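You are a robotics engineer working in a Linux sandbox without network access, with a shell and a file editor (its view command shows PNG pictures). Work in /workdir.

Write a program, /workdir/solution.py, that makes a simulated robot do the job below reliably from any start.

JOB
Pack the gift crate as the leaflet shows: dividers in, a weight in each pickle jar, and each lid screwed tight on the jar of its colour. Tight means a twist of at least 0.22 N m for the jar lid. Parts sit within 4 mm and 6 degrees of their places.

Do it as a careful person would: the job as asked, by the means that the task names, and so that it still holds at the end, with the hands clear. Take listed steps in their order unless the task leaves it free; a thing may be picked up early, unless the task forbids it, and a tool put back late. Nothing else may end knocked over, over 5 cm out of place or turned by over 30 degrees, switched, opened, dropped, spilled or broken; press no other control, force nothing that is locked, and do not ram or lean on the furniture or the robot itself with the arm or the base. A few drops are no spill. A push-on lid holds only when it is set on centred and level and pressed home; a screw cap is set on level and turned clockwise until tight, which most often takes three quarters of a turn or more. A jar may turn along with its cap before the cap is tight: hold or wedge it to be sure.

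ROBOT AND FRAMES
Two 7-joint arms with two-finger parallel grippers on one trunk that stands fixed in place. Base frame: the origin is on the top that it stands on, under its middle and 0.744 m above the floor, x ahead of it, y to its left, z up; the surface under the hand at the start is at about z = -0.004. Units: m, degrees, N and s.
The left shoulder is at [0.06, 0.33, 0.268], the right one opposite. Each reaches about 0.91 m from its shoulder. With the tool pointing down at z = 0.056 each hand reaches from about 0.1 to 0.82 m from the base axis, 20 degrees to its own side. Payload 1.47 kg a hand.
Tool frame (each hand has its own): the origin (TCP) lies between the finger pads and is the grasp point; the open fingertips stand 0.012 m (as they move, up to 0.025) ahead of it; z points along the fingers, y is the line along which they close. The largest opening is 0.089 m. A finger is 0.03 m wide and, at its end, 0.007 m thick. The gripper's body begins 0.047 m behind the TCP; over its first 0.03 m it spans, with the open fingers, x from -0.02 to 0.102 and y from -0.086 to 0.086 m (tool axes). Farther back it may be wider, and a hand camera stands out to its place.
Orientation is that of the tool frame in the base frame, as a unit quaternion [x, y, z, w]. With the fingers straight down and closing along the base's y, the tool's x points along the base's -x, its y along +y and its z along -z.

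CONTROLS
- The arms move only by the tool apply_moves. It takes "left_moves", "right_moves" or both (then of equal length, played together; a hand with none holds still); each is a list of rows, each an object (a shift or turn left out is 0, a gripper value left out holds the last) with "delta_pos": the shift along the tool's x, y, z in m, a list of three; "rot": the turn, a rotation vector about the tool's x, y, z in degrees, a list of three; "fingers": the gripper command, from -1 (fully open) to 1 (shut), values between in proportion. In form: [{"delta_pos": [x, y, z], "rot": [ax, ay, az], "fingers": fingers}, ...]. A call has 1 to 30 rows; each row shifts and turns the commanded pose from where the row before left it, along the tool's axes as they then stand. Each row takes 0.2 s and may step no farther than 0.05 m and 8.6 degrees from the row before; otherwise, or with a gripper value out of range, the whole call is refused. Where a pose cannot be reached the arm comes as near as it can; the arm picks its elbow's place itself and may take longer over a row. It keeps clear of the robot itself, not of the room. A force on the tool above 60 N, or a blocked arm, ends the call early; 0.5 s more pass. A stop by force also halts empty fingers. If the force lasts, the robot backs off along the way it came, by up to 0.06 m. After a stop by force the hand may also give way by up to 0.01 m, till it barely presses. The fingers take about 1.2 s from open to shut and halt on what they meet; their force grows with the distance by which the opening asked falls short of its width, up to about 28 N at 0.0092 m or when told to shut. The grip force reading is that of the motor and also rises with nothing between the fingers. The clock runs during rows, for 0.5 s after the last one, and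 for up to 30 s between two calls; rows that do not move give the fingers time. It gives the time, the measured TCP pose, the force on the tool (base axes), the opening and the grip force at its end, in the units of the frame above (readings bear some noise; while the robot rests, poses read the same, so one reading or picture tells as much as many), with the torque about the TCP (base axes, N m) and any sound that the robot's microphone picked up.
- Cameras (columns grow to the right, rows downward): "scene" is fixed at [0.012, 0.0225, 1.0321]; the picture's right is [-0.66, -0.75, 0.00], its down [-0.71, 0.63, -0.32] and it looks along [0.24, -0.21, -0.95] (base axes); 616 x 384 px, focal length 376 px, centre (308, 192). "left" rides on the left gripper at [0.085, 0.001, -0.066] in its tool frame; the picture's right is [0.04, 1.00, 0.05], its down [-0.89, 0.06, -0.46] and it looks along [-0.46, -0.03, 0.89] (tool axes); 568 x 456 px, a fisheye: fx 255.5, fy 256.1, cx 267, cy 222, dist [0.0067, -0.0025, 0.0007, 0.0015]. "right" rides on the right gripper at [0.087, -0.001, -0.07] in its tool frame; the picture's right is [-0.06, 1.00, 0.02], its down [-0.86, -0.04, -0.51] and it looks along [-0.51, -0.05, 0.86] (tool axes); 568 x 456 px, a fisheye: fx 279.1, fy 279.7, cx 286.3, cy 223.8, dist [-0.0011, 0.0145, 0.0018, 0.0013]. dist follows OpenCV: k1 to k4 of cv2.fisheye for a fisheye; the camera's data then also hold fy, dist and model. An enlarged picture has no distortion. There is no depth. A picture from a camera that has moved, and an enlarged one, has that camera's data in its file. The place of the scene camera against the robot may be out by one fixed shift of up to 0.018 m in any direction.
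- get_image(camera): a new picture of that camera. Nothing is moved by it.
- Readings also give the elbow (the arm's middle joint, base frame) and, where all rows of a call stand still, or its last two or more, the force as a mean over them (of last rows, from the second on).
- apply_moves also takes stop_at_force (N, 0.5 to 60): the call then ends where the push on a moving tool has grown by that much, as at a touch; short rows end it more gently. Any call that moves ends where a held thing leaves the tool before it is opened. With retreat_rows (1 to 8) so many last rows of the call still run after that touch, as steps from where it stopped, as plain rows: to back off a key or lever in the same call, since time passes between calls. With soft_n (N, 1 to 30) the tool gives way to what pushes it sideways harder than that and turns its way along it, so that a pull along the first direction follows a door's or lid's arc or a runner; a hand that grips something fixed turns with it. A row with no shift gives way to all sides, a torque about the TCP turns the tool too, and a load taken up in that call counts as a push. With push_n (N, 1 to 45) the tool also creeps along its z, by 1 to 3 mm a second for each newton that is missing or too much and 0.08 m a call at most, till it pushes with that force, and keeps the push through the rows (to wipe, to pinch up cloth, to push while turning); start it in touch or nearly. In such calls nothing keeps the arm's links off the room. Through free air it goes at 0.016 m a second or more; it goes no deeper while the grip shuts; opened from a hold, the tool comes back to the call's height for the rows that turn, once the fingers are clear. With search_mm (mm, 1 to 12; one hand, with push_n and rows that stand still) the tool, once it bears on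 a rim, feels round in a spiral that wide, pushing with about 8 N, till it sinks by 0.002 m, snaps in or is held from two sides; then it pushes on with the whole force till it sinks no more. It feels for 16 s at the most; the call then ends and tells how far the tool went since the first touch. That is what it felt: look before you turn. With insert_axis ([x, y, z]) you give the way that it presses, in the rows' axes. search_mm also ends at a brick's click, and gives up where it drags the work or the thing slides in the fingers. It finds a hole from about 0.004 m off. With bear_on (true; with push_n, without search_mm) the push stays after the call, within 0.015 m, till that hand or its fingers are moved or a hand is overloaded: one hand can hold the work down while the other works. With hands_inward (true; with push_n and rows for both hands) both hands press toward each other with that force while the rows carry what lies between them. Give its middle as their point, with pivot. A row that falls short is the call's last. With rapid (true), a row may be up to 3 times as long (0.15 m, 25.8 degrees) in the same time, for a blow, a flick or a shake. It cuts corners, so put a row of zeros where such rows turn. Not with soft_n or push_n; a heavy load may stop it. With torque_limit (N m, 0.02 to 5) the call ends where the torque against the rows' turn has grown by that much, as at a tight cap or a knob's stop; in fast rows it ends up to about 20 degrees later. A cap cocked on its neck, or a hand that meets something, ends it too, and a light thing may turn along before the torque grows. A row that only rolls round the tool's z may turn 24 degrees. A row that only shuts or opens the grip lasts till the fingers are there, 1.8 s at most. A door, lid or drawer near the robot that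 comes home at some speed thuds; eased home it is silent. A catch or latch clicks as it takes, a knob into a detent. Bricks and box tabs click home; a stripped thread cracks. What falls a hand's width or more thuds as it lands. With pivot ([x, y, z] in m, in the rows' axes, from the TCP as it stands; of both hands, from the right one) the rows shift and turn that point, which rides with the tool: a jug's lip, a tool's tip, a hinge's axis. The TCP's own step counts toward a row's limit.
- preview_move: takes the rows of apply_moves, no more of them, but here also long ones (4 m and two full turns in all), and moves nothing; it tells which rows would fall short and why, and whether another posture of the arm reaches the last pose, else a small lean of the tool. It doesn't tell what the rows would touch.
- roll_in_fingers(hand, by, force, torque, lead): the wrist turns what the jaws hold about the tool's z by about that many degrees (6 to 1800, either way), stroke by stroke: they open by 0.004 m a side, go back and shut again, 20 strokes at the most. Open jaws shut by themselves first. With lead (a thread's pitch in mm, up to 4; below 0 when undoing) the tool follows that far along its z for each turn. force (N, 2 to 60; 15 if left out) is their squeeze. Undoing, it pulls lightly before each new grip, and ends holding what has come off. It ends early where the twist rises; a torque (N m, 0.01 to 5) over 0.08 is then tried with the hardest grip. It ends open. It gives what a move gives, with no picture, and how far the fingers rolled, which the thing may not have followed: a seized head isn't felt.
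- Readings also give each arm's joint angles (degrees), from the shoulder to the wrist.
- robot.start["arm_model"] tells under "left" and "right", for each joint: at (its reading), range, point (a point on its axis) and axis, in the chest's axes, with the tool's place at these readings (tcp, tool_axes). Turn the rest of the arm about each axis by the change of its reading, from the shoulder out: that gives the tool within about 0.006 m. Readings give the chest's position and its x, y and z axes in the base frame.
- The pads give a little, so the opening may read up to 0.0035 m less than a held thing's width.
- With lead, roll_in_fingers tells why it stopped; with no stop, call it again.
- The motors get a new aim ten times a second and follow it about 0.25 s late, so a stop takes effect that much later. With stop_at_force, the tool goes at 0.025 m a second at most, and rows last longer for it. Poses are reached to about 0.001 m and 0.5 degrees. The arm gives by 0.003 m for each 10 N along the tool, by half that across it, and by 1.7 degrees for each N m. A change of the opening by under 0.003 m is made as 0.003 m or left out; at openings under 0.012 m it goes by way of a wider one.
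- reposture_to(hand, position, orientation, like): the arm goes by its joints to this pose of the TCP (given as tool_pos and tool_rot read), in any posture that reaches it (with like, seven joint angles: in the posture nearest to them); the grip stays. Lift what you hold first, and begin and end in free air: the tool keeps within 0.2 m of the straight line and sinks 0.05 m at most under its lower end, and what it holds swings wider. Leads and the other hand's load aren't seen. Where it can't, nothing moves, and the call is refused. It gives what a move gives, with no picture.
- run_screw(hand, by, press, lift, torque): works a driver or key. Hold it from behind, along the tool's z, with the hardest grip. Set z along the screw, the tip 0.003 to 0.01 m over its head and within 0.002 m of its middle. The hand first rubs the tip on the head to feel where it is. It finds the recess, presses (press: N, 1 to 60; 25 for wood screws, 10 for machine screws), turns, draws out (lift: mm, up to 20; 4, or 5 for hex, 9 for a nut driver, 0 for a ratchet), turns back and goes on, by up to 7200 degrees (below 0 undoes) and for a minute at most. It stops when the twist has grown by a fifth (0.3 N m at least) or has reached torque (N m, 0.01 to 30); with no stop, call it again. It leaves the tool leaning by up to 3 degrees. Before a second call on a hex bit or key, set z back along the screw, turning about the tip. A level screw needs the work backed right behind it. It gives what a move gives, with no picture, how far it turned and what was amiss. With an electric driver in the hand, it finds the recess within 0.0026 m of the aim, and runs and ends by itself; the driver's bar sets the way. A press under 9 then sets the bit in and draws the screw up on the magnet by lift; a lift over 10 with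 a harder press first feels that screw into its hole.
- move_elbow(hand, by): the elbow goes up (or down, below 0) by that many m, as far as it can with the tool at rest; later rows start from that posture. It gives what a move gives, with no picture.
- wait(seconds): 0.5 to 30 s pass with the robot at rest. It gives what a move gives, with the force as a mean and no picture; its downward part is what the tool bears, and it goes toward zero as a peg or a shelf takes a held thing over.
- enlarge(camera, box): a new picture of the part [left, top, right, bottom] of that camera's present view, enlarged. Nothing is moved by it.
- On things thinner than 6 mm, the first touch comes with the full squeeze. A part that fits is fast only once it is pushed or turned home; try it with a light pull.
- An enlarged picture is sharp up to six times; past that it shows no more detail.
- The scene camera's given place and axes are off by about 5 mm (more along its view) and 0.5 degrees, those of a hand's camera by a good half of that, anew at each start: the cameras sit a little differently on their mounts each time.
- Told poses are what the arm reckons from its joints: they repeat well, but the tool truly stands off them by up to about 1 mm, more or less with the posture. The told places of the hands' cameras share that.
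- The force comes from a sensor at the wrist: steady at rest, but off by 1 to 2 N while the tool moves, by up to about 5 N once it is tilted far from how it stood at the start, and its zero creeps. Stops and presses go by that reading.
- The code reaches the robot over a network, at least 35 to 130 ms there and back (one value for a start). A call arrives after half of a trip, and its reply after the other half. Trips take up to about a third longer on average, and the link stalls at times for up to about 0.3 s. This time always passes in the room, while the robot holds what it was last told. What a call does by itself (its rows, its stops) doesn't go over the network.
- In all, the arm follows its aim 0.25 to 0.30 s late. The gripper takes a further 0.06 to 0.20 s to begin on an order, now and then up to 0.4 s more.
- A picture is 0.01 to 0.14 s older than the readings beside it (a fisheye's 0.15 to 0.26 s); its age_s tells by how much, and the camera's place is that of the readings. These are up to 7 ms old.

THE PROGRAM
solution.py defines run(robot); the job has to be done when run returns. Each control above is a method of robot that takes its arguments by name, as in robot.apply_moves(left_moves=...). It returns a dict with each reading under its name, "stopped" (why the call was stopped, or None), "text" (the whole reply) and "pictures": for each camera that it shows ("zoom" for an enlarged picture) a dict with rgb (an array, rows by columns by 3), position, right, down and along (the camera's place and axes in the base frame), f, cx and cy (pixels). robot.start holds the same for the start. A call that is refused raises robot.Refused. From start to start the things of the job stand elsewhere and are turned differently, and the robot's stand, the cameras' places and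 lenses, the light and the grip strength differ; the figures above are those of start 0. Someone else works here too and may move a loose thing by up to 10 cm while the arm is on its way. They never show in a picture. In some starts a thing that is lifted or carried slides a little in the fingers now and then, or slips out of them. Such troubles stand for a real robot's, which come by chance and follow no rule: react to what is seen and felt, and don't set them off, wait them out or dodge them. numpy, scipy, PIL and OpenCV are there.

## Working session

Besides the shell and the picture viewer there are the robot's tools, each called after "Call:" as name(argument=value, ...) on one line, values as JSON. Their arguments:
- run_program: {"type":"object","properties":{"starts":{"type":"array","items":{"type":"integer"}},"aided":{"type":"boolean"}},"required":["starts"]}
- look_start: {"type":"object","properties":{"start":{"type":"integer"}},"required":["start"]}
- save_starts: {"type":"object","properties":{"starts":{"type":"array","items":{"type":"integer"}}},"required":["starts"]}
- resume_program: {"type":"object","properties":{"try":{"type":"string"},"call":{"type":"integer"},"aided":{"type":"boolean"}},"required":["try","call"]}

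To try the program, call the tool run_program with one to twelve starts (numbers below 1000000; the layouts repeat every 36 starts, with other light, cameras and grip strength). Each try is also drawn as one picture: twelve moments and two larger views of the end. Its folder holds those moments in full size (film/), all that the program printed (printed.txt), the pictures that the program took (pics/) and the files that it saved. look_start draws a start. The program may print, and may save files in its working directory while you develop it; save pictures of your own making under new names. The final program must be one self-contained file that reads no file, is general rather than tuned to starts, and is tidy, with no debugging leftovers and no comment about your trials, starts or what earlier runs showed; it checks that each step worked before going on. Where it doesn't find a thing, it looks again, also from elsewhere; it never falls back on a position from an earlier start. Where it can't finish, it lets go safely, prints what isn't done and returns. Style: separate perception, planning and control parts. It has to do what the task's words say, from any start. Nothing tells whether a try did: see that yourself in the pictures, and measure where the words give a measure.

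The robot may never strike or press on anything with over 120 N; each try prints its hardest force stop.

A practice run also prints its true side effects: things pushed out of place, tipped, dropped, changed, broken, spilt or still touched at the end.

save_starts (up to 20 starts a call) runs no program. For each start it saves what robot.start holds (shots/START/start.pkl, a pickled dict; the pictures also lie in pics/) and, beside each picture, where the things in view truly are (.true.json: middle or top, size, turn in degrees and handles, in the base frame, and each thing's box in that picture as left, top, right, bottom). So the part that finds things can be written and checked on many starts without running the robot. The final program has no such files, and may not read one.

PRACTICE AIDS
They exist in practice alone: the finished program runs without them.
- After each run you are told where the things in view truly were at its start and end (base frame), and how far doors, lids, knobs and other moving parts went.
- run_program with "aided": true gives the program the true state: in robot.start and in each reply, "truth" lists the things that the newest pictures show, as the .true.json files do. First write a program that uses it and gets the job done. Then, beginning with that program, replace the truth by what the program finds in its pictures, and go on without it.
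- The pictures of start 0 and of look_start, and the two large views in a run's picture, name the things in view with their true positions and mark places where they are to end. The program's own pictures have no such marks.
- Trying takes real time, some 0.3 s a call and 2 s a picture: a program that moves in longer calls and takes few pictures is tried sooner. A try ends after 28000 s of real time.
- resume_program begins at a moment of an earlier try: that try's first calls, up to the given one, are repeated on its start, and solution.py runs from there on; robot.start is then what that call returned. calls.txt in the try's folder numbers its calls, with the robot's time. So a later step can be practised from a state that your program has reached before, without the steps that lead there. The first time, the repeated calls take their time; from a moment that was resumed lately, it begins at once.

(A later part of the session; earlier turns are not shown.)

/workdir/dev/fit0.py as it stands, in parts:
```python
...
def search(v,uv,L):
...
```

```bash
cd /workdir/runs; for s in 4 6; do grep -E ' (slid|caught|in|seated) ' 014_start$s/log.txt | awk '$1<245' | grep -m2 -B2 caught | cut -d' ' -f1,4- | cut -c1-170; done; echo; grep -h ' slid ' 014*/log.txt | python3 -c "
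import sys,re
for l in sys.stdin:
    v=[float(x) for x in re.search(r'\[(.*?)\]',l).group(1).split()]; ds=float(l.split('] ')[1].split()[0])
    if max(map(abs,v[:3]))>0.9 or abs(ds)>.15 or abs(v[5])>1.5: print(l[:190].strip())
"; grep -c caught 014*/log.txt | tr '\n' ' '; echo; grep -h ' tight ' 014*/log.txt | cut -d' ' -f5-7 | tr '\n' ';'; echo; grep ' screw ' 014_start4/log.txt | tail -n +16 | cut -d' ' -f5-7 | awk 'NR<14||NR%5==0' | tr '\n' ';'; echo;  grep ' screw ' 014_start21/log.txt | tail -32 | cut -d' ' -f5-10 | tr '\n' ';'
```

```text
151 slid long divider [0.50 -0.14 0.10 0.07 -0.00 0.83] 0.05 [310.1 -47.0 184.9 85.4 0.07 -0.25] TRUE long [311. -47.] top 181 yaw -95.0 tilt 0
154   > r apply 12 {'stop_at_force': 5.0} [311.1 -46.2 101.5] F [-0.40 0.00 0.80] M [-0.04 -0.04 0.01] w 4.00 stopped in row 8 (right hand): the force on the tool changed
154 caught long divider [0.00 0.00 0.00] [0.30 -0.60 36.4 -0.00 -0.16 -0.17]
157   > r apply 12 {'stop_at_force': 5.0} [311.9 -45.8 101.8] F [-0.30 -0.30 0.70] M [0.02 -0.04 0.02] w 4.00 stopped in row 5 (right hand): the force on the tool changed
157 caught long divider [0.87 0.50 0.00] [0.76 -1.37 36.7 -0.00 0.31 0.34]
150 slid long divider [-0.12 0.30 0.11 360.3 0.00 -0.03] -0.10 [325.0 38.8 187.6 -91.9 0.00 0.16] TRUE long [324.   9.] top 183 yaw 88.0 tilt 0
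153   > l apply 12 {'stop_at_force': 5.0} [325.5 38.2 104.5] F [-0.30 0.10 0.10] M [0.01 -0.03 0.00] w 3.50 stopped in row 9 (left hand): the force on the tool changed by
153 caught long divider [0.00 0.00 0.00] [0.23 0.91 36.9 -0.01 0.16 0.00]
156   > l apply 12 {'stop_at_force': 5.0} [325.1 39.5 104.4] F [0.00 -0.30 0.00] M [0.02 0.00 0.00] w 3.50 stopped in row 5 (left hand): the force on the tool changed by 
156 caught long divider [0.87 0.50 0.00] [-1.06 0.47 36.8 -0.01 0.16 0.00]

498 t791 p118 slid weight [0.52 -0.09 1.10 0.00 -0.10 -0.04] 0.02 [371.7 -113.2 184.4 38.3 -0.22 -0.08] TRUE pickle [ 372. -113.] top 166 yaw 110.0 tilt 1
513 t799 p126 slid weight [1.07 0.11 0.15 0.00 -0.03 -0.21] 0.05 [370.6 -16.3 188.6 -55.1 -0.15 0.21] TRUE pickle [370. -16.] top 166 yaw -101.0 tilt 0
290 t481 p74 slid green jar [-0.21 -0.30 0.09 -0.69 0.11 0.11] -0.16 [265.0 79.3 218.0 -94.3 9.62 -0.93] TRUE lime [265.  84.] top 209 yaw -4.0 tilt 0
473 t743 p115 slid weight [0.06 0.36 0.23 0.00 0.19 -1.02] 0.16 [265.2 84.3 181.9 70.9 -0.04 0.25] TRUE pickle [265.  84.] top 163 yaw 57.0 tilt 0
445 t652 p111 slid weight [0.47 0.04 -0.03 -0.00 0.09 -0.04] -0.25 [387.2 -430.0 188.4 -15.6 0.23 -0.03] TRUE pickle [ 388. -431.] top 168 yaw -166.0 tilt 0
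437 t663 p108 slid weight [0.19 0.04 0.96 0.00 -0.04 -0.12] -0.06 [370.7 43.0 184.4 52.2 -0.05 0.10] TRUE pickle [370.  43.] top 165 yaw 159.0 tilt 0
201 t340 p52 slid short divider [0.11 -0.01 -0.29 0.64 0.00 -0.30] -0.24 [284.2 -45.5 184.7 -3.78 0.11 -0.00] TRUE short [311. -47.] top 181 yaw 176.0 tilt 0
376 t570 p94 slid purple jar [-0.77 0.36 -0.22 0.05 0.16 -0.33] -0.39 [399.0 -39.5 220.8 -86.1 -0.23 -0.41] TRUE garlic [400. -39.] top 208 yaw -86.0 tilt 0
462 t694 p114 slid weight [1.54 -0.16 0.56 0.00 -0.01 0.03] 0.22 [344.9 -43.7 185.2 -54.2 0.31 0.10] TRUE pickle [345. -44.] top 164 yaw -29.0 tilt 0
621 t938 p149 slid green lid [-1.20 -0.36 1.03 0.00 0.04 -0.18] -0.43 [396.6 14.7 186.0 170.7 0.14 0.33] TRUE jar [397.  15.] top 176 yaw 170.0 tilt 0
199 t332 p52 slid short divider [0.80 -0.23 -0.20 -360.1 -0.00 0.07] -0.21 [304.5 59.5 188.2 2.29 -0.11 -0.46] TRUE short [331.  60.] top 184 yaw -178.0 tilt 0
637 t976 p148 slid weight [0.22 0.36 0.38 -0.00 -0.05 -0.31] -0.18 [359.4 33.6 188.5 46.7 0.20 -0.17] TRUE pickle [359.  34.] top 168 yaw 177.0 tilt 0
014_start0/log.txt:8 014_start1/log.txt:2 014_start10/log.txt:0 014_start11/log.txt:0 014_start21/log.txt:0 014_start25/log.txt:3 014_start4/log.txt:16 014_start5/log.txt:2 014_start6/log.txt:13 014_start7/log.txt:4 014_start8/log.txt:0 014_start9/log.txt:3 
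380 3.97 0.42;380 3.36 0.46;245 8.20 0.45;340 4.03 0.65;340 2.59 0.48;220 5.66 0.38;405.51 4.17 0.64;405.30 4.01 0.57;255 6.42 0.35;300 4.85 0.39;325.16 6.50 0.43;315 4.49 0.39;260 3.97 0.36;320 3.39 0.63;355.17 5.00 0.72;250 4.75 0.37;255 6.43 0.48;305 0.80 0.41;475 1.45 0.36;
266.11 7.83 0.03;326.11 7.73 0.01;386.11 7.73 0.04;446.11 7.63 0.01;506.11 7.63 0.06;566.11 8.43 0.14;571.11 7.83 0.25;576.11 7.83 0.17;581.11 7.43 0.14;586.11 7.63 0.20;591.11 7.53 0.14;596.11 7.53 0.17;601.11 7.73 0.20;611.11 7.73 0.17;636.11 7.73 0.17;716.11 7.73 0.14;741.11 7.63 0.14;766.11 7.83 0.13;791.11 7.73 0.25;816.11 7.64 0.09;841.11 7.53 0.13;866.11 7.63 0.13;891.11 7.83 0.23;
330 4.03 0.25 [-5.70 0.90 15.1];335 3.93 0.25 [-5.20 0.90 13.3];0 6.79 0 [-2.20 0.50 6.70];60 6.29 0.04 [-1.40 0.30 8.30];120 5.39 0.03 [-0.80 0.70 6.20];140 5.09 0.04 [-2.10 1.30 9.20];160 4.89 0.04 [-2.50 0.30 9.40];180 4.59 0.04 [-3.80 1.20 11.6];200 4.39 0.04 [-3.40 1.40 11.2];220 4.09 0.04 [-0.50 -0.40 7.60];240 3.79 0.04 [-1.90 1.10 10.6];260 3.59 0.04 [-2.80 0.80 10.8];280 3.29 0.04 [-3.90 0.70 8.90];300 3.09 0.04 [-3.50 0.80 11.1];320 2.69 0.21 [-4.60 1.20 9.10];325 2.49 0.25 [-6.20 2.80 14.1];330 2.39 0.27 [-5.70 0.90 11.9];335 2.29 0.30 [-5.90 2.90 14.4];0 8.06 0 [-2.00 0.30 4.80];60 7.06 0.03 [-0.80 1.60 6.20];120 6.46 0.03 [-2.00 2.10 7.90];180 5.56 0.04 [-0.30 1.70 5.60];200 5.56 0.30 [-3.70 3.50 10.5];205 5.46 0.30 [-3.70 4.20 14.6];210 5.66 0.12 [-1.00 2.40 11.5];215 5.46 0.30 [-3.70 3.80 14.0];0 8.44 0 [-0.70 2.50 5.20];60 7.63 0.03 [-1.20 2.90 7.50];120 7.14 0.02 [-1.80 1.10 7.20];180 6.53 0.04 [-2.10 1.20 8.60];240 5.73 0.03 [-1.90 1.40 7.20];265.41 5.53 0.03 [-1.90 1.40 7.40];
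```

```bash
cd /workdir; wc dev/src/*; cat dev/build.sh; cat dev/spy.py
```

```text
  107   351  2953 dev/src/a_head.py
   71   385  3428 dev/src/b_view.py
  129   798  6253 dev/src/c1_fit.py
   63   374  3041 dev/src/c2_crate.py
  230  1425 11261 dev/src/c3_parts.py
   52   359  2803 dev/src/c4_leaflet.py
   39   240  1905 dev/src/d1_reach.py
  105   713  5197 dev/src/d2_grasp.py
  132   604  6046 dev/src/e_control.py
  213  1317 11722 dev/src/f_look.py
  229  1270 11712 dev/src/g_job.py
 1370  7836 66321 total
#!/bin/sh
# build.sh [extra files] -> dev build with spy ; build.sh final -> tidy build
cd /workdir/dev
if [ "$1" = final ]; then cat src/*.py | grep -v '# DEV' > ../solution.py; else cat src/*.py "$@" spy.py > ../solution.py; fi
python3 -m py_compile ../solution.py && wc -l ../solution.py


# ---------------------------------------------------------------- development only
import pickle, time, traceback
np.set_printoptions(suppress=True, linewidth=250, precision=2)
_L = open('log.txt', 'w'); _S = {'n': 0, 't': 0, 'truth': [], 'pics': [], 'calls': []}
def _f(x):
    if isinstance(x, Pose): x = x.numbers()
    if isinstance(x, np.ndarray): return '[' + ' '.join('%.2f' % v if abs(v) < 10 else '%.1f' % v for v in x.ravel()) + ']'
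    return '%.2f' % x if isinstance(x, (float, np.floating)) else str(x)
def log(*a):
    _L.write('%d t%.0f p%d ' % (_S['n'], _S['t'], len(_S['pics'])) + ' '.join(map(_f, a)) + '\n'); _L.flush()
def true(name, p):
    c = [t for t in _S['truth'] if t['name'].endswith(name)]
    if not c: return None
    t = min(c, key=lambda t: flat_distance(np.array(t['centre']) * 1e3, p))
    return 'TRUE %s %s top %.0f yaw %s tilt %s' % (t['name'].split()[0], np.array(t['centre'][:2]) * 1e3, t['foot_top_z'][1] * 1e3, t['yaw'], t['tilt'])
class Spy:
    def __init__(s, r): s.r = r; s.Refused = r.Refused; s.start = r.start
    def __getattr__(s, n):
        def f(**k):
            r = getattr(s.r, n)(**k); _S['n'] += 1; _S['t'] = r.get('t', _S['t'])
            if r.get('truth'): _S['truth'] = r['truth']
            if n in ('get_image', 'enlarge'):
                p = dict(list(r['pictures'].values())[0]); p['rgb'] = cv2.imencode('.jpg', np.asarray(p['rgb'])[..., ::-1], [1, 98])[1]; _S['pics'].append(p)
            elif n != 'wait':
                side = 'left' if 'left_moves' in k or k.get('hand') == 'left' else 'right'
                o = {a: b for a, b in k.items() if not a.endswith('moves') and a not in ('position', 'orientation', 'like')}
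                extra = [l for l in r['text'].split('\n') if l.strip() and not l.startswith(('left', 'right', 'chest', 't:', 'stopped'))]
                log('  >', side[0], n[:5], len(k.get(side + '_moves', [])), o or '', np.array(r[side + '_tool_pos']) * 1e3, 'F', np.array(r[side + '_wrist_force']), 'M', np.array(r[side + '_wrist_torque']), 'w', r[side + '_opening'] * 1e3, (r['stopped'] or '').replace('; the commanded pose is now the measured one', ''), extra or '')
            return r
        return f
def _plain(x):
    if isinstance(x, View): return ('View', x.serial, x.camera.numbers() if False else (x.camera.p, x.camera.R), (x.hand.p, x.hand.R), x.opening)
    if isinstance(x, Pose): return ('Pose', x.p, x.R)
    if isinstance(x, Shape): return ('Shape', x.name, x.half, x.rounding, x.height)
    if isinstance(x, Thing): return ('Thing', _plain(x.shape), _plain(x.pose), x.colour)
    if isinstance(x, (list, tuple)): return [_plain(y) for y in x]
    return None if callable(x) else x
_vi = View.__init__
def _vinit(s, *a, **k): _vi(s, *a, **k); s.serial = len(_S['pics']) - 1
View.__init__ = _vinit
def _record(name):
    g = globals().get(name)
    def f(*a):
        _S['calls'].append((name, _S['n'], _plain(a), _S['truth'])); return g(*a)
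    if g: globals()[name] = f
for _n in ('recognise', 'find_board', 'read_plan', 'read_order', 'fit_held', 'track_crate', 'fit_crate_and_mount'): _record(_n)
_run = run
def run(robot):
    t = time.time()
    try: _run(Spy(robot))
    except Exception: print(traceback.format_exc()[-130:]); log(traceback.format_exc())
    finally:
        log('END real', time.time() - t, 'cpu', time.process_time()); pickle.dump(_S, open('rec.pkl', 'wb'))
```

```bash
cd /workdir; cat dev/src/a_head.py dev/src/b_view.py dev/src/c1_fit.py dev/src/c3_parts.py
```

```text
"""Packs the pickle gift crate as its leaflet shows.

Lengths are in millimetres and angles in degrees; only class Arm and class View deal in metres.
The file runs from shared geometry through perception, planning and control to the job's steps.
"""
import itertools
from dataclasses import dataclass

import cv2
import numpy as np
from scipy.ndimage import gaussian_filter1d, maximum_filter
from scipy.optimize import least_squares, linear_sum_assignment
from scipy.spatial.transform import Rotation


class Trouble(Exception):
    """A step did not work out."""


class Slipped(Trouble):
    """A part fell out of the fingers."""


# ======================================================================== geometry

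UP = np.array([0.0, 0.0, 1.0])


def turn(rotvec):
    return Rotation.from_rotvec(rotvec, degrees=True).as_matrix()


def turn_of(matrix):
    return Rotation.from_matrix(matrix).as_rotvec(degrees=True)


def wrap(angle, period=360.0):
    return (angle + period / 2) % period - period / 2


def unit(vector):
    return vector / np.maximum(np.linalg.norm(vector, axis=-1, keepdims=True), 1e-9)


def bearing(vector):
    return np.degrees(np.arctan2(vector[1], vector[0]))


def toward(angle):
    return np.array([np.cos(np.radians(angle)), np.sin(np.radians(angle)), 0.0])


def flat_distance(a, b):
    return np.hypot(a[0] - b[0], a[1] - b[1])


class Pose:
    """A place p and axes R. Calling it maps points from its own frame to the outer one."""

    def __init__(self, p=(0, 0, 0), R=None):
        self.p = np.array(p, float)
        self.R = np.eye(3) if R is None else R

    @staticmethod
    def of(x, y, z, yaw=0.0, tilt_x=0.0, tilt_y=0.0):
        """Turned about the vertical, then tilted about a level axis."""
        return Pose((x, y, z), turn([tilt_x, tilt_y, 0]) @ turn([0, 0, yaw]))

    def numbers(self):
        """The arguments of Pose.of that give this pose."""
        tilt = unit(np.cross(UP, self.R[:, 2])) * self.tilt
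        return np.r_[self.p, bearing(turn(-tilt) @ self.R[:, 0]), tilt[:2]]

    @property
    def tilt(self):
        return np.degrees(np.arccos(np.clip(self.R[2, 2], -1, 1)))

    @property
    def yaw(self):
        return self.numbers()[3]

    def __call__(self, points):
        return np.asarray(points, float) @ self.R.T + self.p

    def __mul__(self, other):
        return Pose(self(other.p), self.R @ other.R)

    def inverse(self):
        return Pose(-self.p @ self.R, self.R.T)

    def shifted(self, by):
        return Pose(self.p + by, self.R)

    def at_height(self, z):
        return Pose((self.p[0], self.p[1], z), self.R)


# A hand's pose has its origin at the TCP, x toward the camera and z up the wrist.
HAND_TO_TOOL = np.diag([1.0, -1.0, -1.0])
WIDEST_OPENING = 89.0


def fingertip_lead(opening):
    """How far the fingertips stand beyond the TCP; they swing on links 55 mm long."""
    return np.sqrt(55.0 ** 2 - (opening / 2 - 9.0) ** 2) - 30.0


# ======================================================================== perception: pictures

class View:
    """A picture with its camera's pose; mount corrects the told pose, hand is the hand's pose."""

    def __init__(self, picture, mount, hand, opening=WIDEST_OPENING):
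        axes = np.array([picture["right"], picture["down"], picture["along"]]).T
        told = Pose(np.array(picture["position"]) * 1000, Rotation.from_matrix(axes).as_matrix())
        self.camera = told * mount
        self.hand, self.opening = hand, opening
        self.rgb = np.asarray(picture["rgb"], np.float32)
        self.tones = cv2.GaussianBlur(np.log(self.rgb + 25), (0, 0), 0.8)
        self.size = np.array(self.rgb.shape[1::-1])
        self.focal = np.array([picture["f"], picture.get("fy", picture["f"])])
        self.centre = np.array([picture["cx"], picture["cy"]]) - 0.5
        self.fisheye = picture["dist"] if picture.get("model") == "fisheye" else None

    def project(self, points):
        rays = (np.asarray(points, float) - self.camera.p) @ self.camera.R
        if self.fisheye is None:
            stretch = 1 / np.maximum(rays[..., 2], 1.0)
        else:
            aside = np.maximum(np.hypot(rays[..., 0], rays[..., 1]), 1e-9)
            angle = np.arctan2(aside, rays[..., 2])
            stretch = angle * np.polyval([*self.fisheye[::-1], 1], angle ** 2) / aside
        return rays[..., :2] * stretch[..., None] * self.focal + self.centre

    def contains(self, pixels, margin=3):
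        return ((pixels > margin) & (pixels < self.size - 1 - margin)).all(-1)

    def shows(self, points):
        """Whether points lie in the picture and on the free side of the fingers."""
        rays = unit(points - self.camera.p)
        in_hand = rays @ self.hand.R
        return (self.contains(self.project(points)) & (rays @ self.camera.R[:, 2] > 0.55)
                & (in_hand[..., 0] > 0.74 * in_hand[..., 2]))

    def colours_at(self, points):
        return sample(self.rgb, self.project(points))


def sample(image, pixels):
    grid = np.clip(pixels, -1e4, 1e4).astype(np.float32).reshape(-1, pixels.shape[-2], 2)
    values = cv2.remap(image, grid, None, cv2.INTER_LINEAR, borderMode=cv2.BORDER_REPLICATE)
    return values.reshape(*pixels.shape[:-1], *image.shape[2:])


def likeness(colours, hue):
    """The saturation of colours that have about this hue, and 0 for all others."""
    hsv = cv2.cvtColor(colours.reshape(1, -1, 3), cv2.COLOR_RGB2HSV).reshape(colours.shape)
    tolerance = 20 if hue < 60 else 50
    return hsv[..., 1] * np.exp(-(wrap(hsv[..., 0] - hue) / tolerance) ** 2)


def line(start, end, count, inset=0.1):
    """Part of an outline: pairs of a point on an edge and one a little farther along it."""
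    start, end = np.array(start, float), np.array(end, float)
    points = start + (end - start) * np.linspace(inset, 1 - inset, count)[:, None]
    return np.stack([points, points + 0.1 * unit(end - start)], 1)


def circle(radius, z=0.0, count=48):
    angles = np.arange(count)[:, None] * 2 * np.pi / count + [0, 0.005]
    return np.stack([radius * np.cos(angles), radius * np.sin(angles), z + 0 * angles], -1)


def rectangle(half_x, half_y, z=0.0, count=16, inset=0.05):
    corners = [(half_x, half_y, z), (-half_x, half_y, z), (-half_x, -half_y, z), (half_x, -half_y, z)]
    return np.concatenate([line(corners[i - 1], corners[i], count, inset) for i in range(4)])


# ======================================================================== perception: edges and outlines

class Plan:
    """A level grid of points, onto which pictures are mapped as if seen from straight above."""

    def __init__(self, frame, half_x, half_y, step):
        self.frame, self.step = frame, step
        xs, ys = (np.arange(-int(half / step), int(half / step) + 1) * step for half in (half_x, half_y))
        self.points = frame(np.stack([*np.meshgrid(xs, ys), np.zeros((len(ys), len(xs)))], -1))

    def edges(self, view, faint=0.02):
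        """Edge directions as complex numbers of doubled angle, of size 1 at a clear edge."""
        pixels = view.project(self.points)
        shrink = self.step * view.focal[0] / abs(view.camera.p[2] - self.frame.p[2])
        tones = cv2.GaussianBlur(view.tones, (0, 0), 0.4 * shrink) if shrink > 1.5 else view.tones
        tones = cv2.GaussianBlur(sample(tones, pixels), (0, 0), 0.6)
        slope = (cv2.Sobel(tones, -1, 1, 0) + 1j * cv2.Sobel(tones, -1, 0, 1)) / 8
        doubled = (slope ** 2).sum(-1)
        return doubled / (abs(doubled) + faint ** 2) * view.shows(self.points)

    def tint(self, view, hue):
        return likeness(view.colours_at(self.points), hue)

    def blend(self, views, layer_of):
        """A layer made from several views; at each point those from straight above count most."""
        weights = [unit(view.camera.p - self.points)[..., 2] ** 8 * view.shows(self.points) for view in views]
        return sum(weight * layer_of(view) for weight, view in zip(weights, views)) / (sum(weights) + 0.02)

    def mean(self, layer, points, factors=1.0):
        """The mean of a layer under a pattern of points (in the grid's axes) when set on each grid point."""
        cells = np.round(points[:, :2] / self.step).astype(int)
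        half = abs(cells).max()
        kernel = np.zeros((2 * half + 1, 2 * half + 1), np.float32)
        np.add.at(kernel, (cells[:, 1] + half, cells[:, 0] + half), factors / len(cells))
        return cv2.filter2D(layer.astype(np.float32), -1, kernel, borderType=cv2.BORDER_CONSTANT)

    def match(self, edges, outline):
        """How well an outline lies along the edges when set on each grid point."""
        across = -(unit(outline[:, 1, :2] - outline[:, 0, :2]) @ [1, 1j]) ** 2
        return sum(self.mean(part(edges), outline[:, 0], part(across)) for part in (np.real, np.imag))

    def best(self, scores):
        index = np.unravel_index(np.argmax(scores), scores.shape)
        return scores[index], self.points[index]


@dataclass
class Edges:
    """For each point of an outline, the picture's edge nearest to it."""
    pixels: np.ndarray
    normals: np.ndarray   # scaled so that they turn pixels into millimetres
    weights: np.ndarray   # 1 at a clear edge
    inside: np.ndarray

    def gaps(self, view, outline):
        return ((view.project(outline[:, 0]) - self.pixels) * self.normals).sum(1)


def nearest_edges(view, outline, reach):
    pixels = view.project(outline)
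    along = unit(pixels[:, 1] - pixels[:, 0])
    normals = along[:, ::-1] * [-1, 1]
    per_mm = view.focal[0] / max(np.median((outline[:, 0] - view.camera.p) @ view.camera.R[:, 2]), 40)
    span = max(reach * per_mm, 2.0)
    step = max(0.5, span / 24)
    offsets = np.arange(-int(span / step) - 2, int(span / step) + 3) * step
    track = pixels[:, :1] + normals[:, None] * offsets[:, None]
    profile = np.mean([sample(view.tones, track + aside * along[:, None]) for aside in (-3, -1.5, 0, 1.5, 3)], 0)
    slope = np.linalg.norm(gaussian_filter1d(profile, 1.0, axis=1, order=1, mode="nearest"), axis=2) / step ** 0.5
    crest = (slope[:, 1:-1] >= slope[:, 2:]) & (slope[:, 1:-1] >= slope[:, :-2])
    rating = crest * np.sqrt(slope[:, 1:-1]) * np.exp(-(offsets[1:-1] / span) ** 2)
    rows, best = np.arange(len(outline)), np.argmax(rating, 1) + 1
    before, top, after = slope[rows, best - 1], slope[rows, best], slope[rows, best + 1]
    offset = offsets[best] + step * np.clip(0.5 * (before - after) / (before - 2 * top + after - 1e-9), -1, 1)
    inside = view.contains(pixels[:, 0])
    weights = inside * crest.any(1) * np.clip(top / 0.02 - 0.25, 0, 1)
    return Edges(pixels[:, 0] + normals * offset[:, None], normals / per_mm, weights, inside)


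@dataclass
class Fit:
    values: np.ndarray
    support: np.ndarray   # for each view, the share of the outline that lies on edges

    @property
    def pose(self):
        return Pose.of(*self.values[:6])

    @property
    def score(self):
        return self.support.mean()


def fit_outline(views, outline_of, guess, spread, reaches, shown=None, tolerance=0.6):
    """Fits the values of a model to the edges in some views.

    outline_of(values, view) is the model. spread tells how far each value may be from its guess
    (0 fixes it); reaches are the distances at which edges are sought, round by round;
    shown may tell for each view which of the outline's points are not hidden.
    """
    guess, spread = np.array(guess, float), np.array(spread, float)
    free = np.diag(spread)[spread > 0]
    change = np.zeros(len(free))

    def edges_within(reach):
        values, found = guess + change @ free, []
        for view in views:
            edges = nearest_edges(view, outline_of(values, view), reach)
            if shown:
                edges.inside &= shown[view]
                edges.weights *= edges.inside
            found.append(edges)
        return found

    def misfit(trial, found, noise):
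        values = guess + trial @ free
        gaps = np.concatenate([e.gaps(v, outline_of(values, v)) for v, e in zip(views, found)]) / noise
        weights = np.concatenate([e.weights for e in found])
        return np.r_[0.5 * weights * gaps / np.sqrt(1 + gaps ** 2 / 4), trial]

    for reach in reaches:
        change = least_squares(misfit, change, args=(edges_within(reach), reach / 4), method="lm",
                               ftol=1e-3, max_nfev=8 * (len(change) + 1)).x
    values = guess + change @ free
    support = [(e.weights * (abs(e.gaps(v, outline_of(values, v))) < tolerance)).sum() / max(e.inside.sum(), 20)
               for v, e in zip(views, edges_within(3 * tolerance))]
    return Fit(values, np.array(support))


# ======================================================================== perception: the loose parts

CRATE_HEIGHT = 44.5
HUES = {"red": 5.0, "yellow": 48.0, "green": 122.0, "purple": 275.0}


def facing(outline, direction):
    """Adds to an outline the direction from whose side each of its points shows."""
    return np.concatenate([outline, np.broadcast_to(direction, outline[:, 0].shape)[:, None]], 1)


def around(outline, yaws):
    return np.concatenate([outline @ turn([0, 0, yaw]).T for yaw in yaws])


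def foot_ring(radius, z):
    ring = circle(radius, z)
    return facing(ring, unit(ring[:, 0] * [1, 1, 0]))


@dataclass(eq=False)
class Shape:
    """A kind of thing. Its frame has the origin in the middle of its top."""
    name: str
    half: tuple                 # of its footprint, along x and y
    rounding: float             # of the footprint's corners
    height: float
    period: float = 0           # the turn after which it looks the same; 0 if it is round
    marker: np.ndarray = None   # a level outline by which it is spotted
    edges: np.ndarray = None    # all its edges, as facing() gives them
    paint: np.ndarray = None    # places that bear its colour, in the same form
    hue: float = None           # of a plate, which is spotted as a bar of that colour
    white: np.ndarray = None    # places that are white, by which the light's tint is told


@dataclass(eq=False)
class Thing:
    shape: Shape
    pose: Pose
    colour: str = ""

    def __str__(self):
        return f"{self.colour} {self.shape.name}".strip()

    def at(self, pose):
        return Thing(self.shape, pose, self.colour)

    def distance(self, points):
        """How far points lie outside the thing's bulk; below 0 inside."""
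        own, shape = self.pose.inverse()(points), self.shape
        corner = abs(own[..., :2]) - shape.half + shape.rounding
        aside = np.linalg.norm(np.maximum(corner, 0), axis=-1) + np.minimum(corner.max(-1), 0) - shape.rounding
        return np.maximum(aside, abs(own[..., 2] + shape.height / 2) - shape.height / 2)

    def shown(self, marks, view, screens):
        """Which of its marks face a view's camera and are hidden neither by the fingers nor by the screens."""
        shown = (unit(self.pose.inverse()(view.camera.p) - marks[:, 0]) * marks[:, 2]).sum(1) > 0.12
        rays = np.linspace(self.pose(marks[:, 0]), view.camera.p, 60)[1:]
        for screen in [*screens, *fingers(view.hand, view.opening)]:
            shown &= screen.distance(rays).min(0) > 1
        return shown


def overlap(part, other):
    """Whether a part would stand where another thing is."""
    points = part.pose(np.outer(np.linspace(-0.4, 0.4, 9), (part.shape.half[0], 0, 0)))
    points[:, 2] = min(part.pose.p[2], other.pose.p[2] - 1) if other.shape.marker is None else other.pose.p[2] - 1
    return other.distance(points).min() < 0.3 * part.shape.half[1] + (12 if other.shape.name == "crate" and part.shape.hue else 0)


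def fingers(hand, opening):
    shape = Shape("finger", (16, 5.5), 0, 50 + fingertip_lead(opening))
    return [Thing(shape, hand * Pose((0, side * (opening / 2 + 6.5), 50))) for side in (1, -1)]


def crate_shape(scale):
    rim = CRATE_OUTLINE * scale
    return Shape("crate", CRATE_HALF * scale, 0, CRATE_HEIGHT, 180, rim, facing(rim, UP))


def jar_shape(scale, height=82.5):
    def label_frame(half, top, bottom):
        frame = rectangle((bottom - top) * height / 2, half * scale, 23.2 * scale, count=8, inset=0.1)
        return frame[..., ::-1] - UP * (top + bottom) * height / 2

    def across_label(depth, half):
        return line((23.2 * scale, -half * scale, -depth * height), (23.2 * scale, half * scale, -depth * height), 8)

    rim = np.concatenate([circle(18.6 * scale), circle(16.5 * scale)])
    label = facing(np.concatenate([label_frame(14.1, 0.30, 0.605), label_frame(12.6, 0.38, 0.53)]), (1, 0, 0))
    side = np.concatenate([label, facing(across_label(0.30, 14.1), UP)])
    paint = facing(np.concatenate([across_label(0.34, 13), across_label(0.57, 13)]), (1, 0, 0))
    white = facing(np.concatenate([across_label(depth, 13) for depth in (0.41, 0.44, 0.47, 0.50)]), (1, 0, 0))
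    quarters = (0, 90, 180, 270)
    return Shape("jar", (23 * scale, 23 * scale), 5, height, 90, rim,
                 np.concatenate([facing(rim, UP), around(side, quarters)]), around(paint, quarters),
                 white=around(white, quarters))


def lid_shape(scale, height=14.5):
    radius = 21.4 * scale
    top = circle(radius, -0.5, 72)
    paint = np.concatenate([circle(share * radius, 0, 12) for share in (0.3, 0.6, 0.85)])
    return Shape("lid", (radius, radius), radius, height, 0, top,
                 np.concatenate([facing(top, UP), foot_ring(radius, -height)]), facing(paint, UP))


def weight_shape(scale, height=19.5):
    radius = 14.4 * scale
    disc, knob = circle(radius, 3.5 - height, 72), circle(6.4 * scale, -1.5, 24)
    paint = np.concatenate([circle(0.2 * radius, 0, 12), circle(0.75 * radius, 5 - height, 12)])
    return Shape("weight", (radius, radius), radius, height, 0, disc,
                 facing(np.concatenate([disc, knob]), UP), facing(paint, UP))


def divider_shape(name, hue, length, thickness, height=46.5):
    x, y = length / 2, thickness / 2
    top = around(np.concatenate([line((-x, y, 0), (x, y, 0), 30, 0.02), line((x, -y, 0), (x, y, 0), 4, 0.35)]), (0, 180))
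    face = np.concatenate([line((end, y, 0), (end, y, -height), 8) for end in (x, -x)]
                          + [line((-x, y, -height), (x, y, -height), 16)])
    paint = line((-x, 0, 0), (x, 0, 0), 60, 0.01)
    return Shape(name, (x, y), 0, height, 180, top,
                 np.concatenate([facing(top, UP), around(facing(face, (0, 1, 0)), (0, 180))]), facing(paint, UP), hue)


def make_shapes(scale):
    shapes = [jar_shape(scale), lid_shape(scale), weight_shape(scale),
              divider_shape("long divider", 22, 117.8 * scale, 3.6 * scale),
              divider_shape("short divider", 122, 106.7 * scale, 3.6 * scale)]
    return {shape.name: shape for shape in shapes}


def spot(views, shape, area, half, step, rises=(0,)):
    """Likely poses of a shape whose top is about level with the middle of an area, the likeliest first."""
    yaws = np.arange(0, shape.period, 90 * step / max(shape.half)) if shape.hue else [0]
    best = None
    for rise in rises:
        plan = Plan(area.shifted(UP * (rise + shape.marker[0, 0, 2])), *half, step)
        edges = plan.blend(views, plan.edges)
        tint = shape.hue and plan.blend(views, lambda view: plan.tint(view, shape.hue))
        for yaw in yaws:
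            scores = plan.match(edges, around(shape.marker, [yaw]))
            if shape.hue:
                bar, *flanks = (plan.mean(tint, around(shape.paint[:, 0] + (0, y, 0), [yaw])) for y in (0, 10, -10))
                scores *= 2 * np.maximum(2 * bar - sum(flanks), 0)
            layer = np.dstack(np.broadcast_arrays(scores, rise, yaw))
            best = layer if best is None else np.where(layer[..., :1] > best[..., :1], layer, best)
    peaks = (best[..., 0] == maximum_filter(best[..., 0], int(20 / step))) & (best[..., 0] > 0.25)
    found = sorted(zip(best[peaks].tolist(), plan.points[peaks].tolist()), reverse=True)
    return [(score, Pose.of(x, y, area.p[2] + rise, area.yaw + yaw)) for (score, rise, yaw), (x, y, _) in found]


def fit_thing(views, thing, spread, reaches, screens):
    """Fits a thing's pose, and with it a stretch of its height; screens(view) lists what may hide it."""
    shown = {view: thing.shown(thing.shape.edges, view, screens(view)) for view in views}

    def outline_of(values, view):
        return Pose.of(*values[:6])(thing.shape.edges[:, :2] * [1, 1, values[6]])

    return fit_outline(views, outline_of, np.r_[thing.pose.numbers(), 1], np.r_[spread, 0.02], reaches, shown)


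def paint_of(views, thing):
    """The hue and saturation of a thing's paint."""
    def colour(marks, percentile):
        samples = [view.colours_at(thing.pose(marks[:, 0]))[thing.shown(marks, view, ())] for view in views]
        return np.percentile(np.concatenate(samples + [np.ones((1, 3))]), percentile, axis=0)

    white = 255 if thing.shape.white is None else colour(thing.shape.white, 90) + 1
    hue, saturation, _ = cv2.cvtColor(np.float32([[colour(thing.shape.paint, 50) / white]]), cv2.COLOR_RGB2HSV)[0, 0]
    return hue, saturation


def colour_name(hue):
    return min(HUES, key=lambda name: abs(wrap(hue - HUES[name])))


def best_fit(views, things, spread, reaches, screens):
    return max((fit_thing(views, thing, spread, reaches, screens) for thing in things), key=lambda fit: fit.score)


def recognise(views, shape, place, screens):
    """The part that close views show near a place, or None. The first view is from above."""
    reach = max(shape.half) + 35
    rough = [pose for _, pose in spot(views[:1], shape, Pose(place), (reach, reach), 1.2, (-12, -6, 0, 6))[:2]]
    if not rough:
        return None
    level = [5, 5, 10, 5 * bool(shape.period), 0, 0]
    if shape.hue:
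        starts = [pose * Pose((x, y, 0)) for pose in rough for x in (-3, 3) for y in (-3, 0, 3)]
    elif shape.period:
        starts = [pose.at_height(place[2]) * Pose.of(0, 0, 0, yaw) for pose in rough for yaw in range(0, 90, 10)]
    else:
        starts = [pose.at_height(place[2] + rise) for pose in rough for rise in (-12, -6, 0, 6)]
    fit = best_fit(views, [Thing(shape, pose) for pose in starts], level, (5, 2.5, 1.2), screens)
    fit = fit_thing(views, Thing(shape, fit.pose), level, (3, 1.5, 0.8), screens)
    if not shape.period:
        starts = [Pose.of(*rough[0].p[:2], place[2] - 6, 0, *(tilt * toward(way))[:2])
                  for tilt in (15, 35) for way in range(0, 360, 60)]
        offset = shape.marker[0, 0] * UP
        things = [Thing(shape, pose.shifted(offset) * Pose(-offset)) for pose in starts]
        tilted = best_fit(views, things, [5, 5, 10, 0, 20, 20], (7, 4, 2, 1), screens)
        if tilted.score > fit.score + 0.08 and tilted.pose.tilt > 5:
            fit = tilted
    hue, saturation = paint_of(views, Thing(shape, fit.pose))
    log("recognise", shape.name, fit.values, fit.support, hue, saturation)  # DEV
    suits = saturation < 0.4 if shape.name == "weight" else saturation > 0.15
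    if shape.hue:
        suits &= abs(wrap(hue - shape.hue)) < 45
    if fit.score < 0.6 or fit.support.min() < 0.4 or not suits:
        return None
    return Thing(shape, fit.pose, colour_name(hue) if shape.name in ("jar", "lid") else "")


def fit_held(view, held, spread):
    """Fits a part's pose in the hand's frame."""
    shown = {view: held.at(view.hand * held.pose).shown(held.shape.edges, view, ())}

    def outline_of(values, _):
        return (view.hand * Pose.of(*values[:6]))(held.shape.edges[:, :2])

    return fit_outline([view], outline_of, held.pose.numbers(), spread, (2.5, 1.2, 0.7), shown)


def track_crate(views, crate, scale, screens):
    """Fits the crate where it was, and where it may have been pushed to."""
    _, pushed, _ = spot_crate(views[0], crate.pose.p, 130, crate.pose.yaw + np.arange(-15, 16, 1.5), [scale], 1.2)
    return best_fit(views, [crate, crate.at(pushed)], [3, 3, 1, 2, 0, 0], (2.5, 1.2, 0.7), screens)
```

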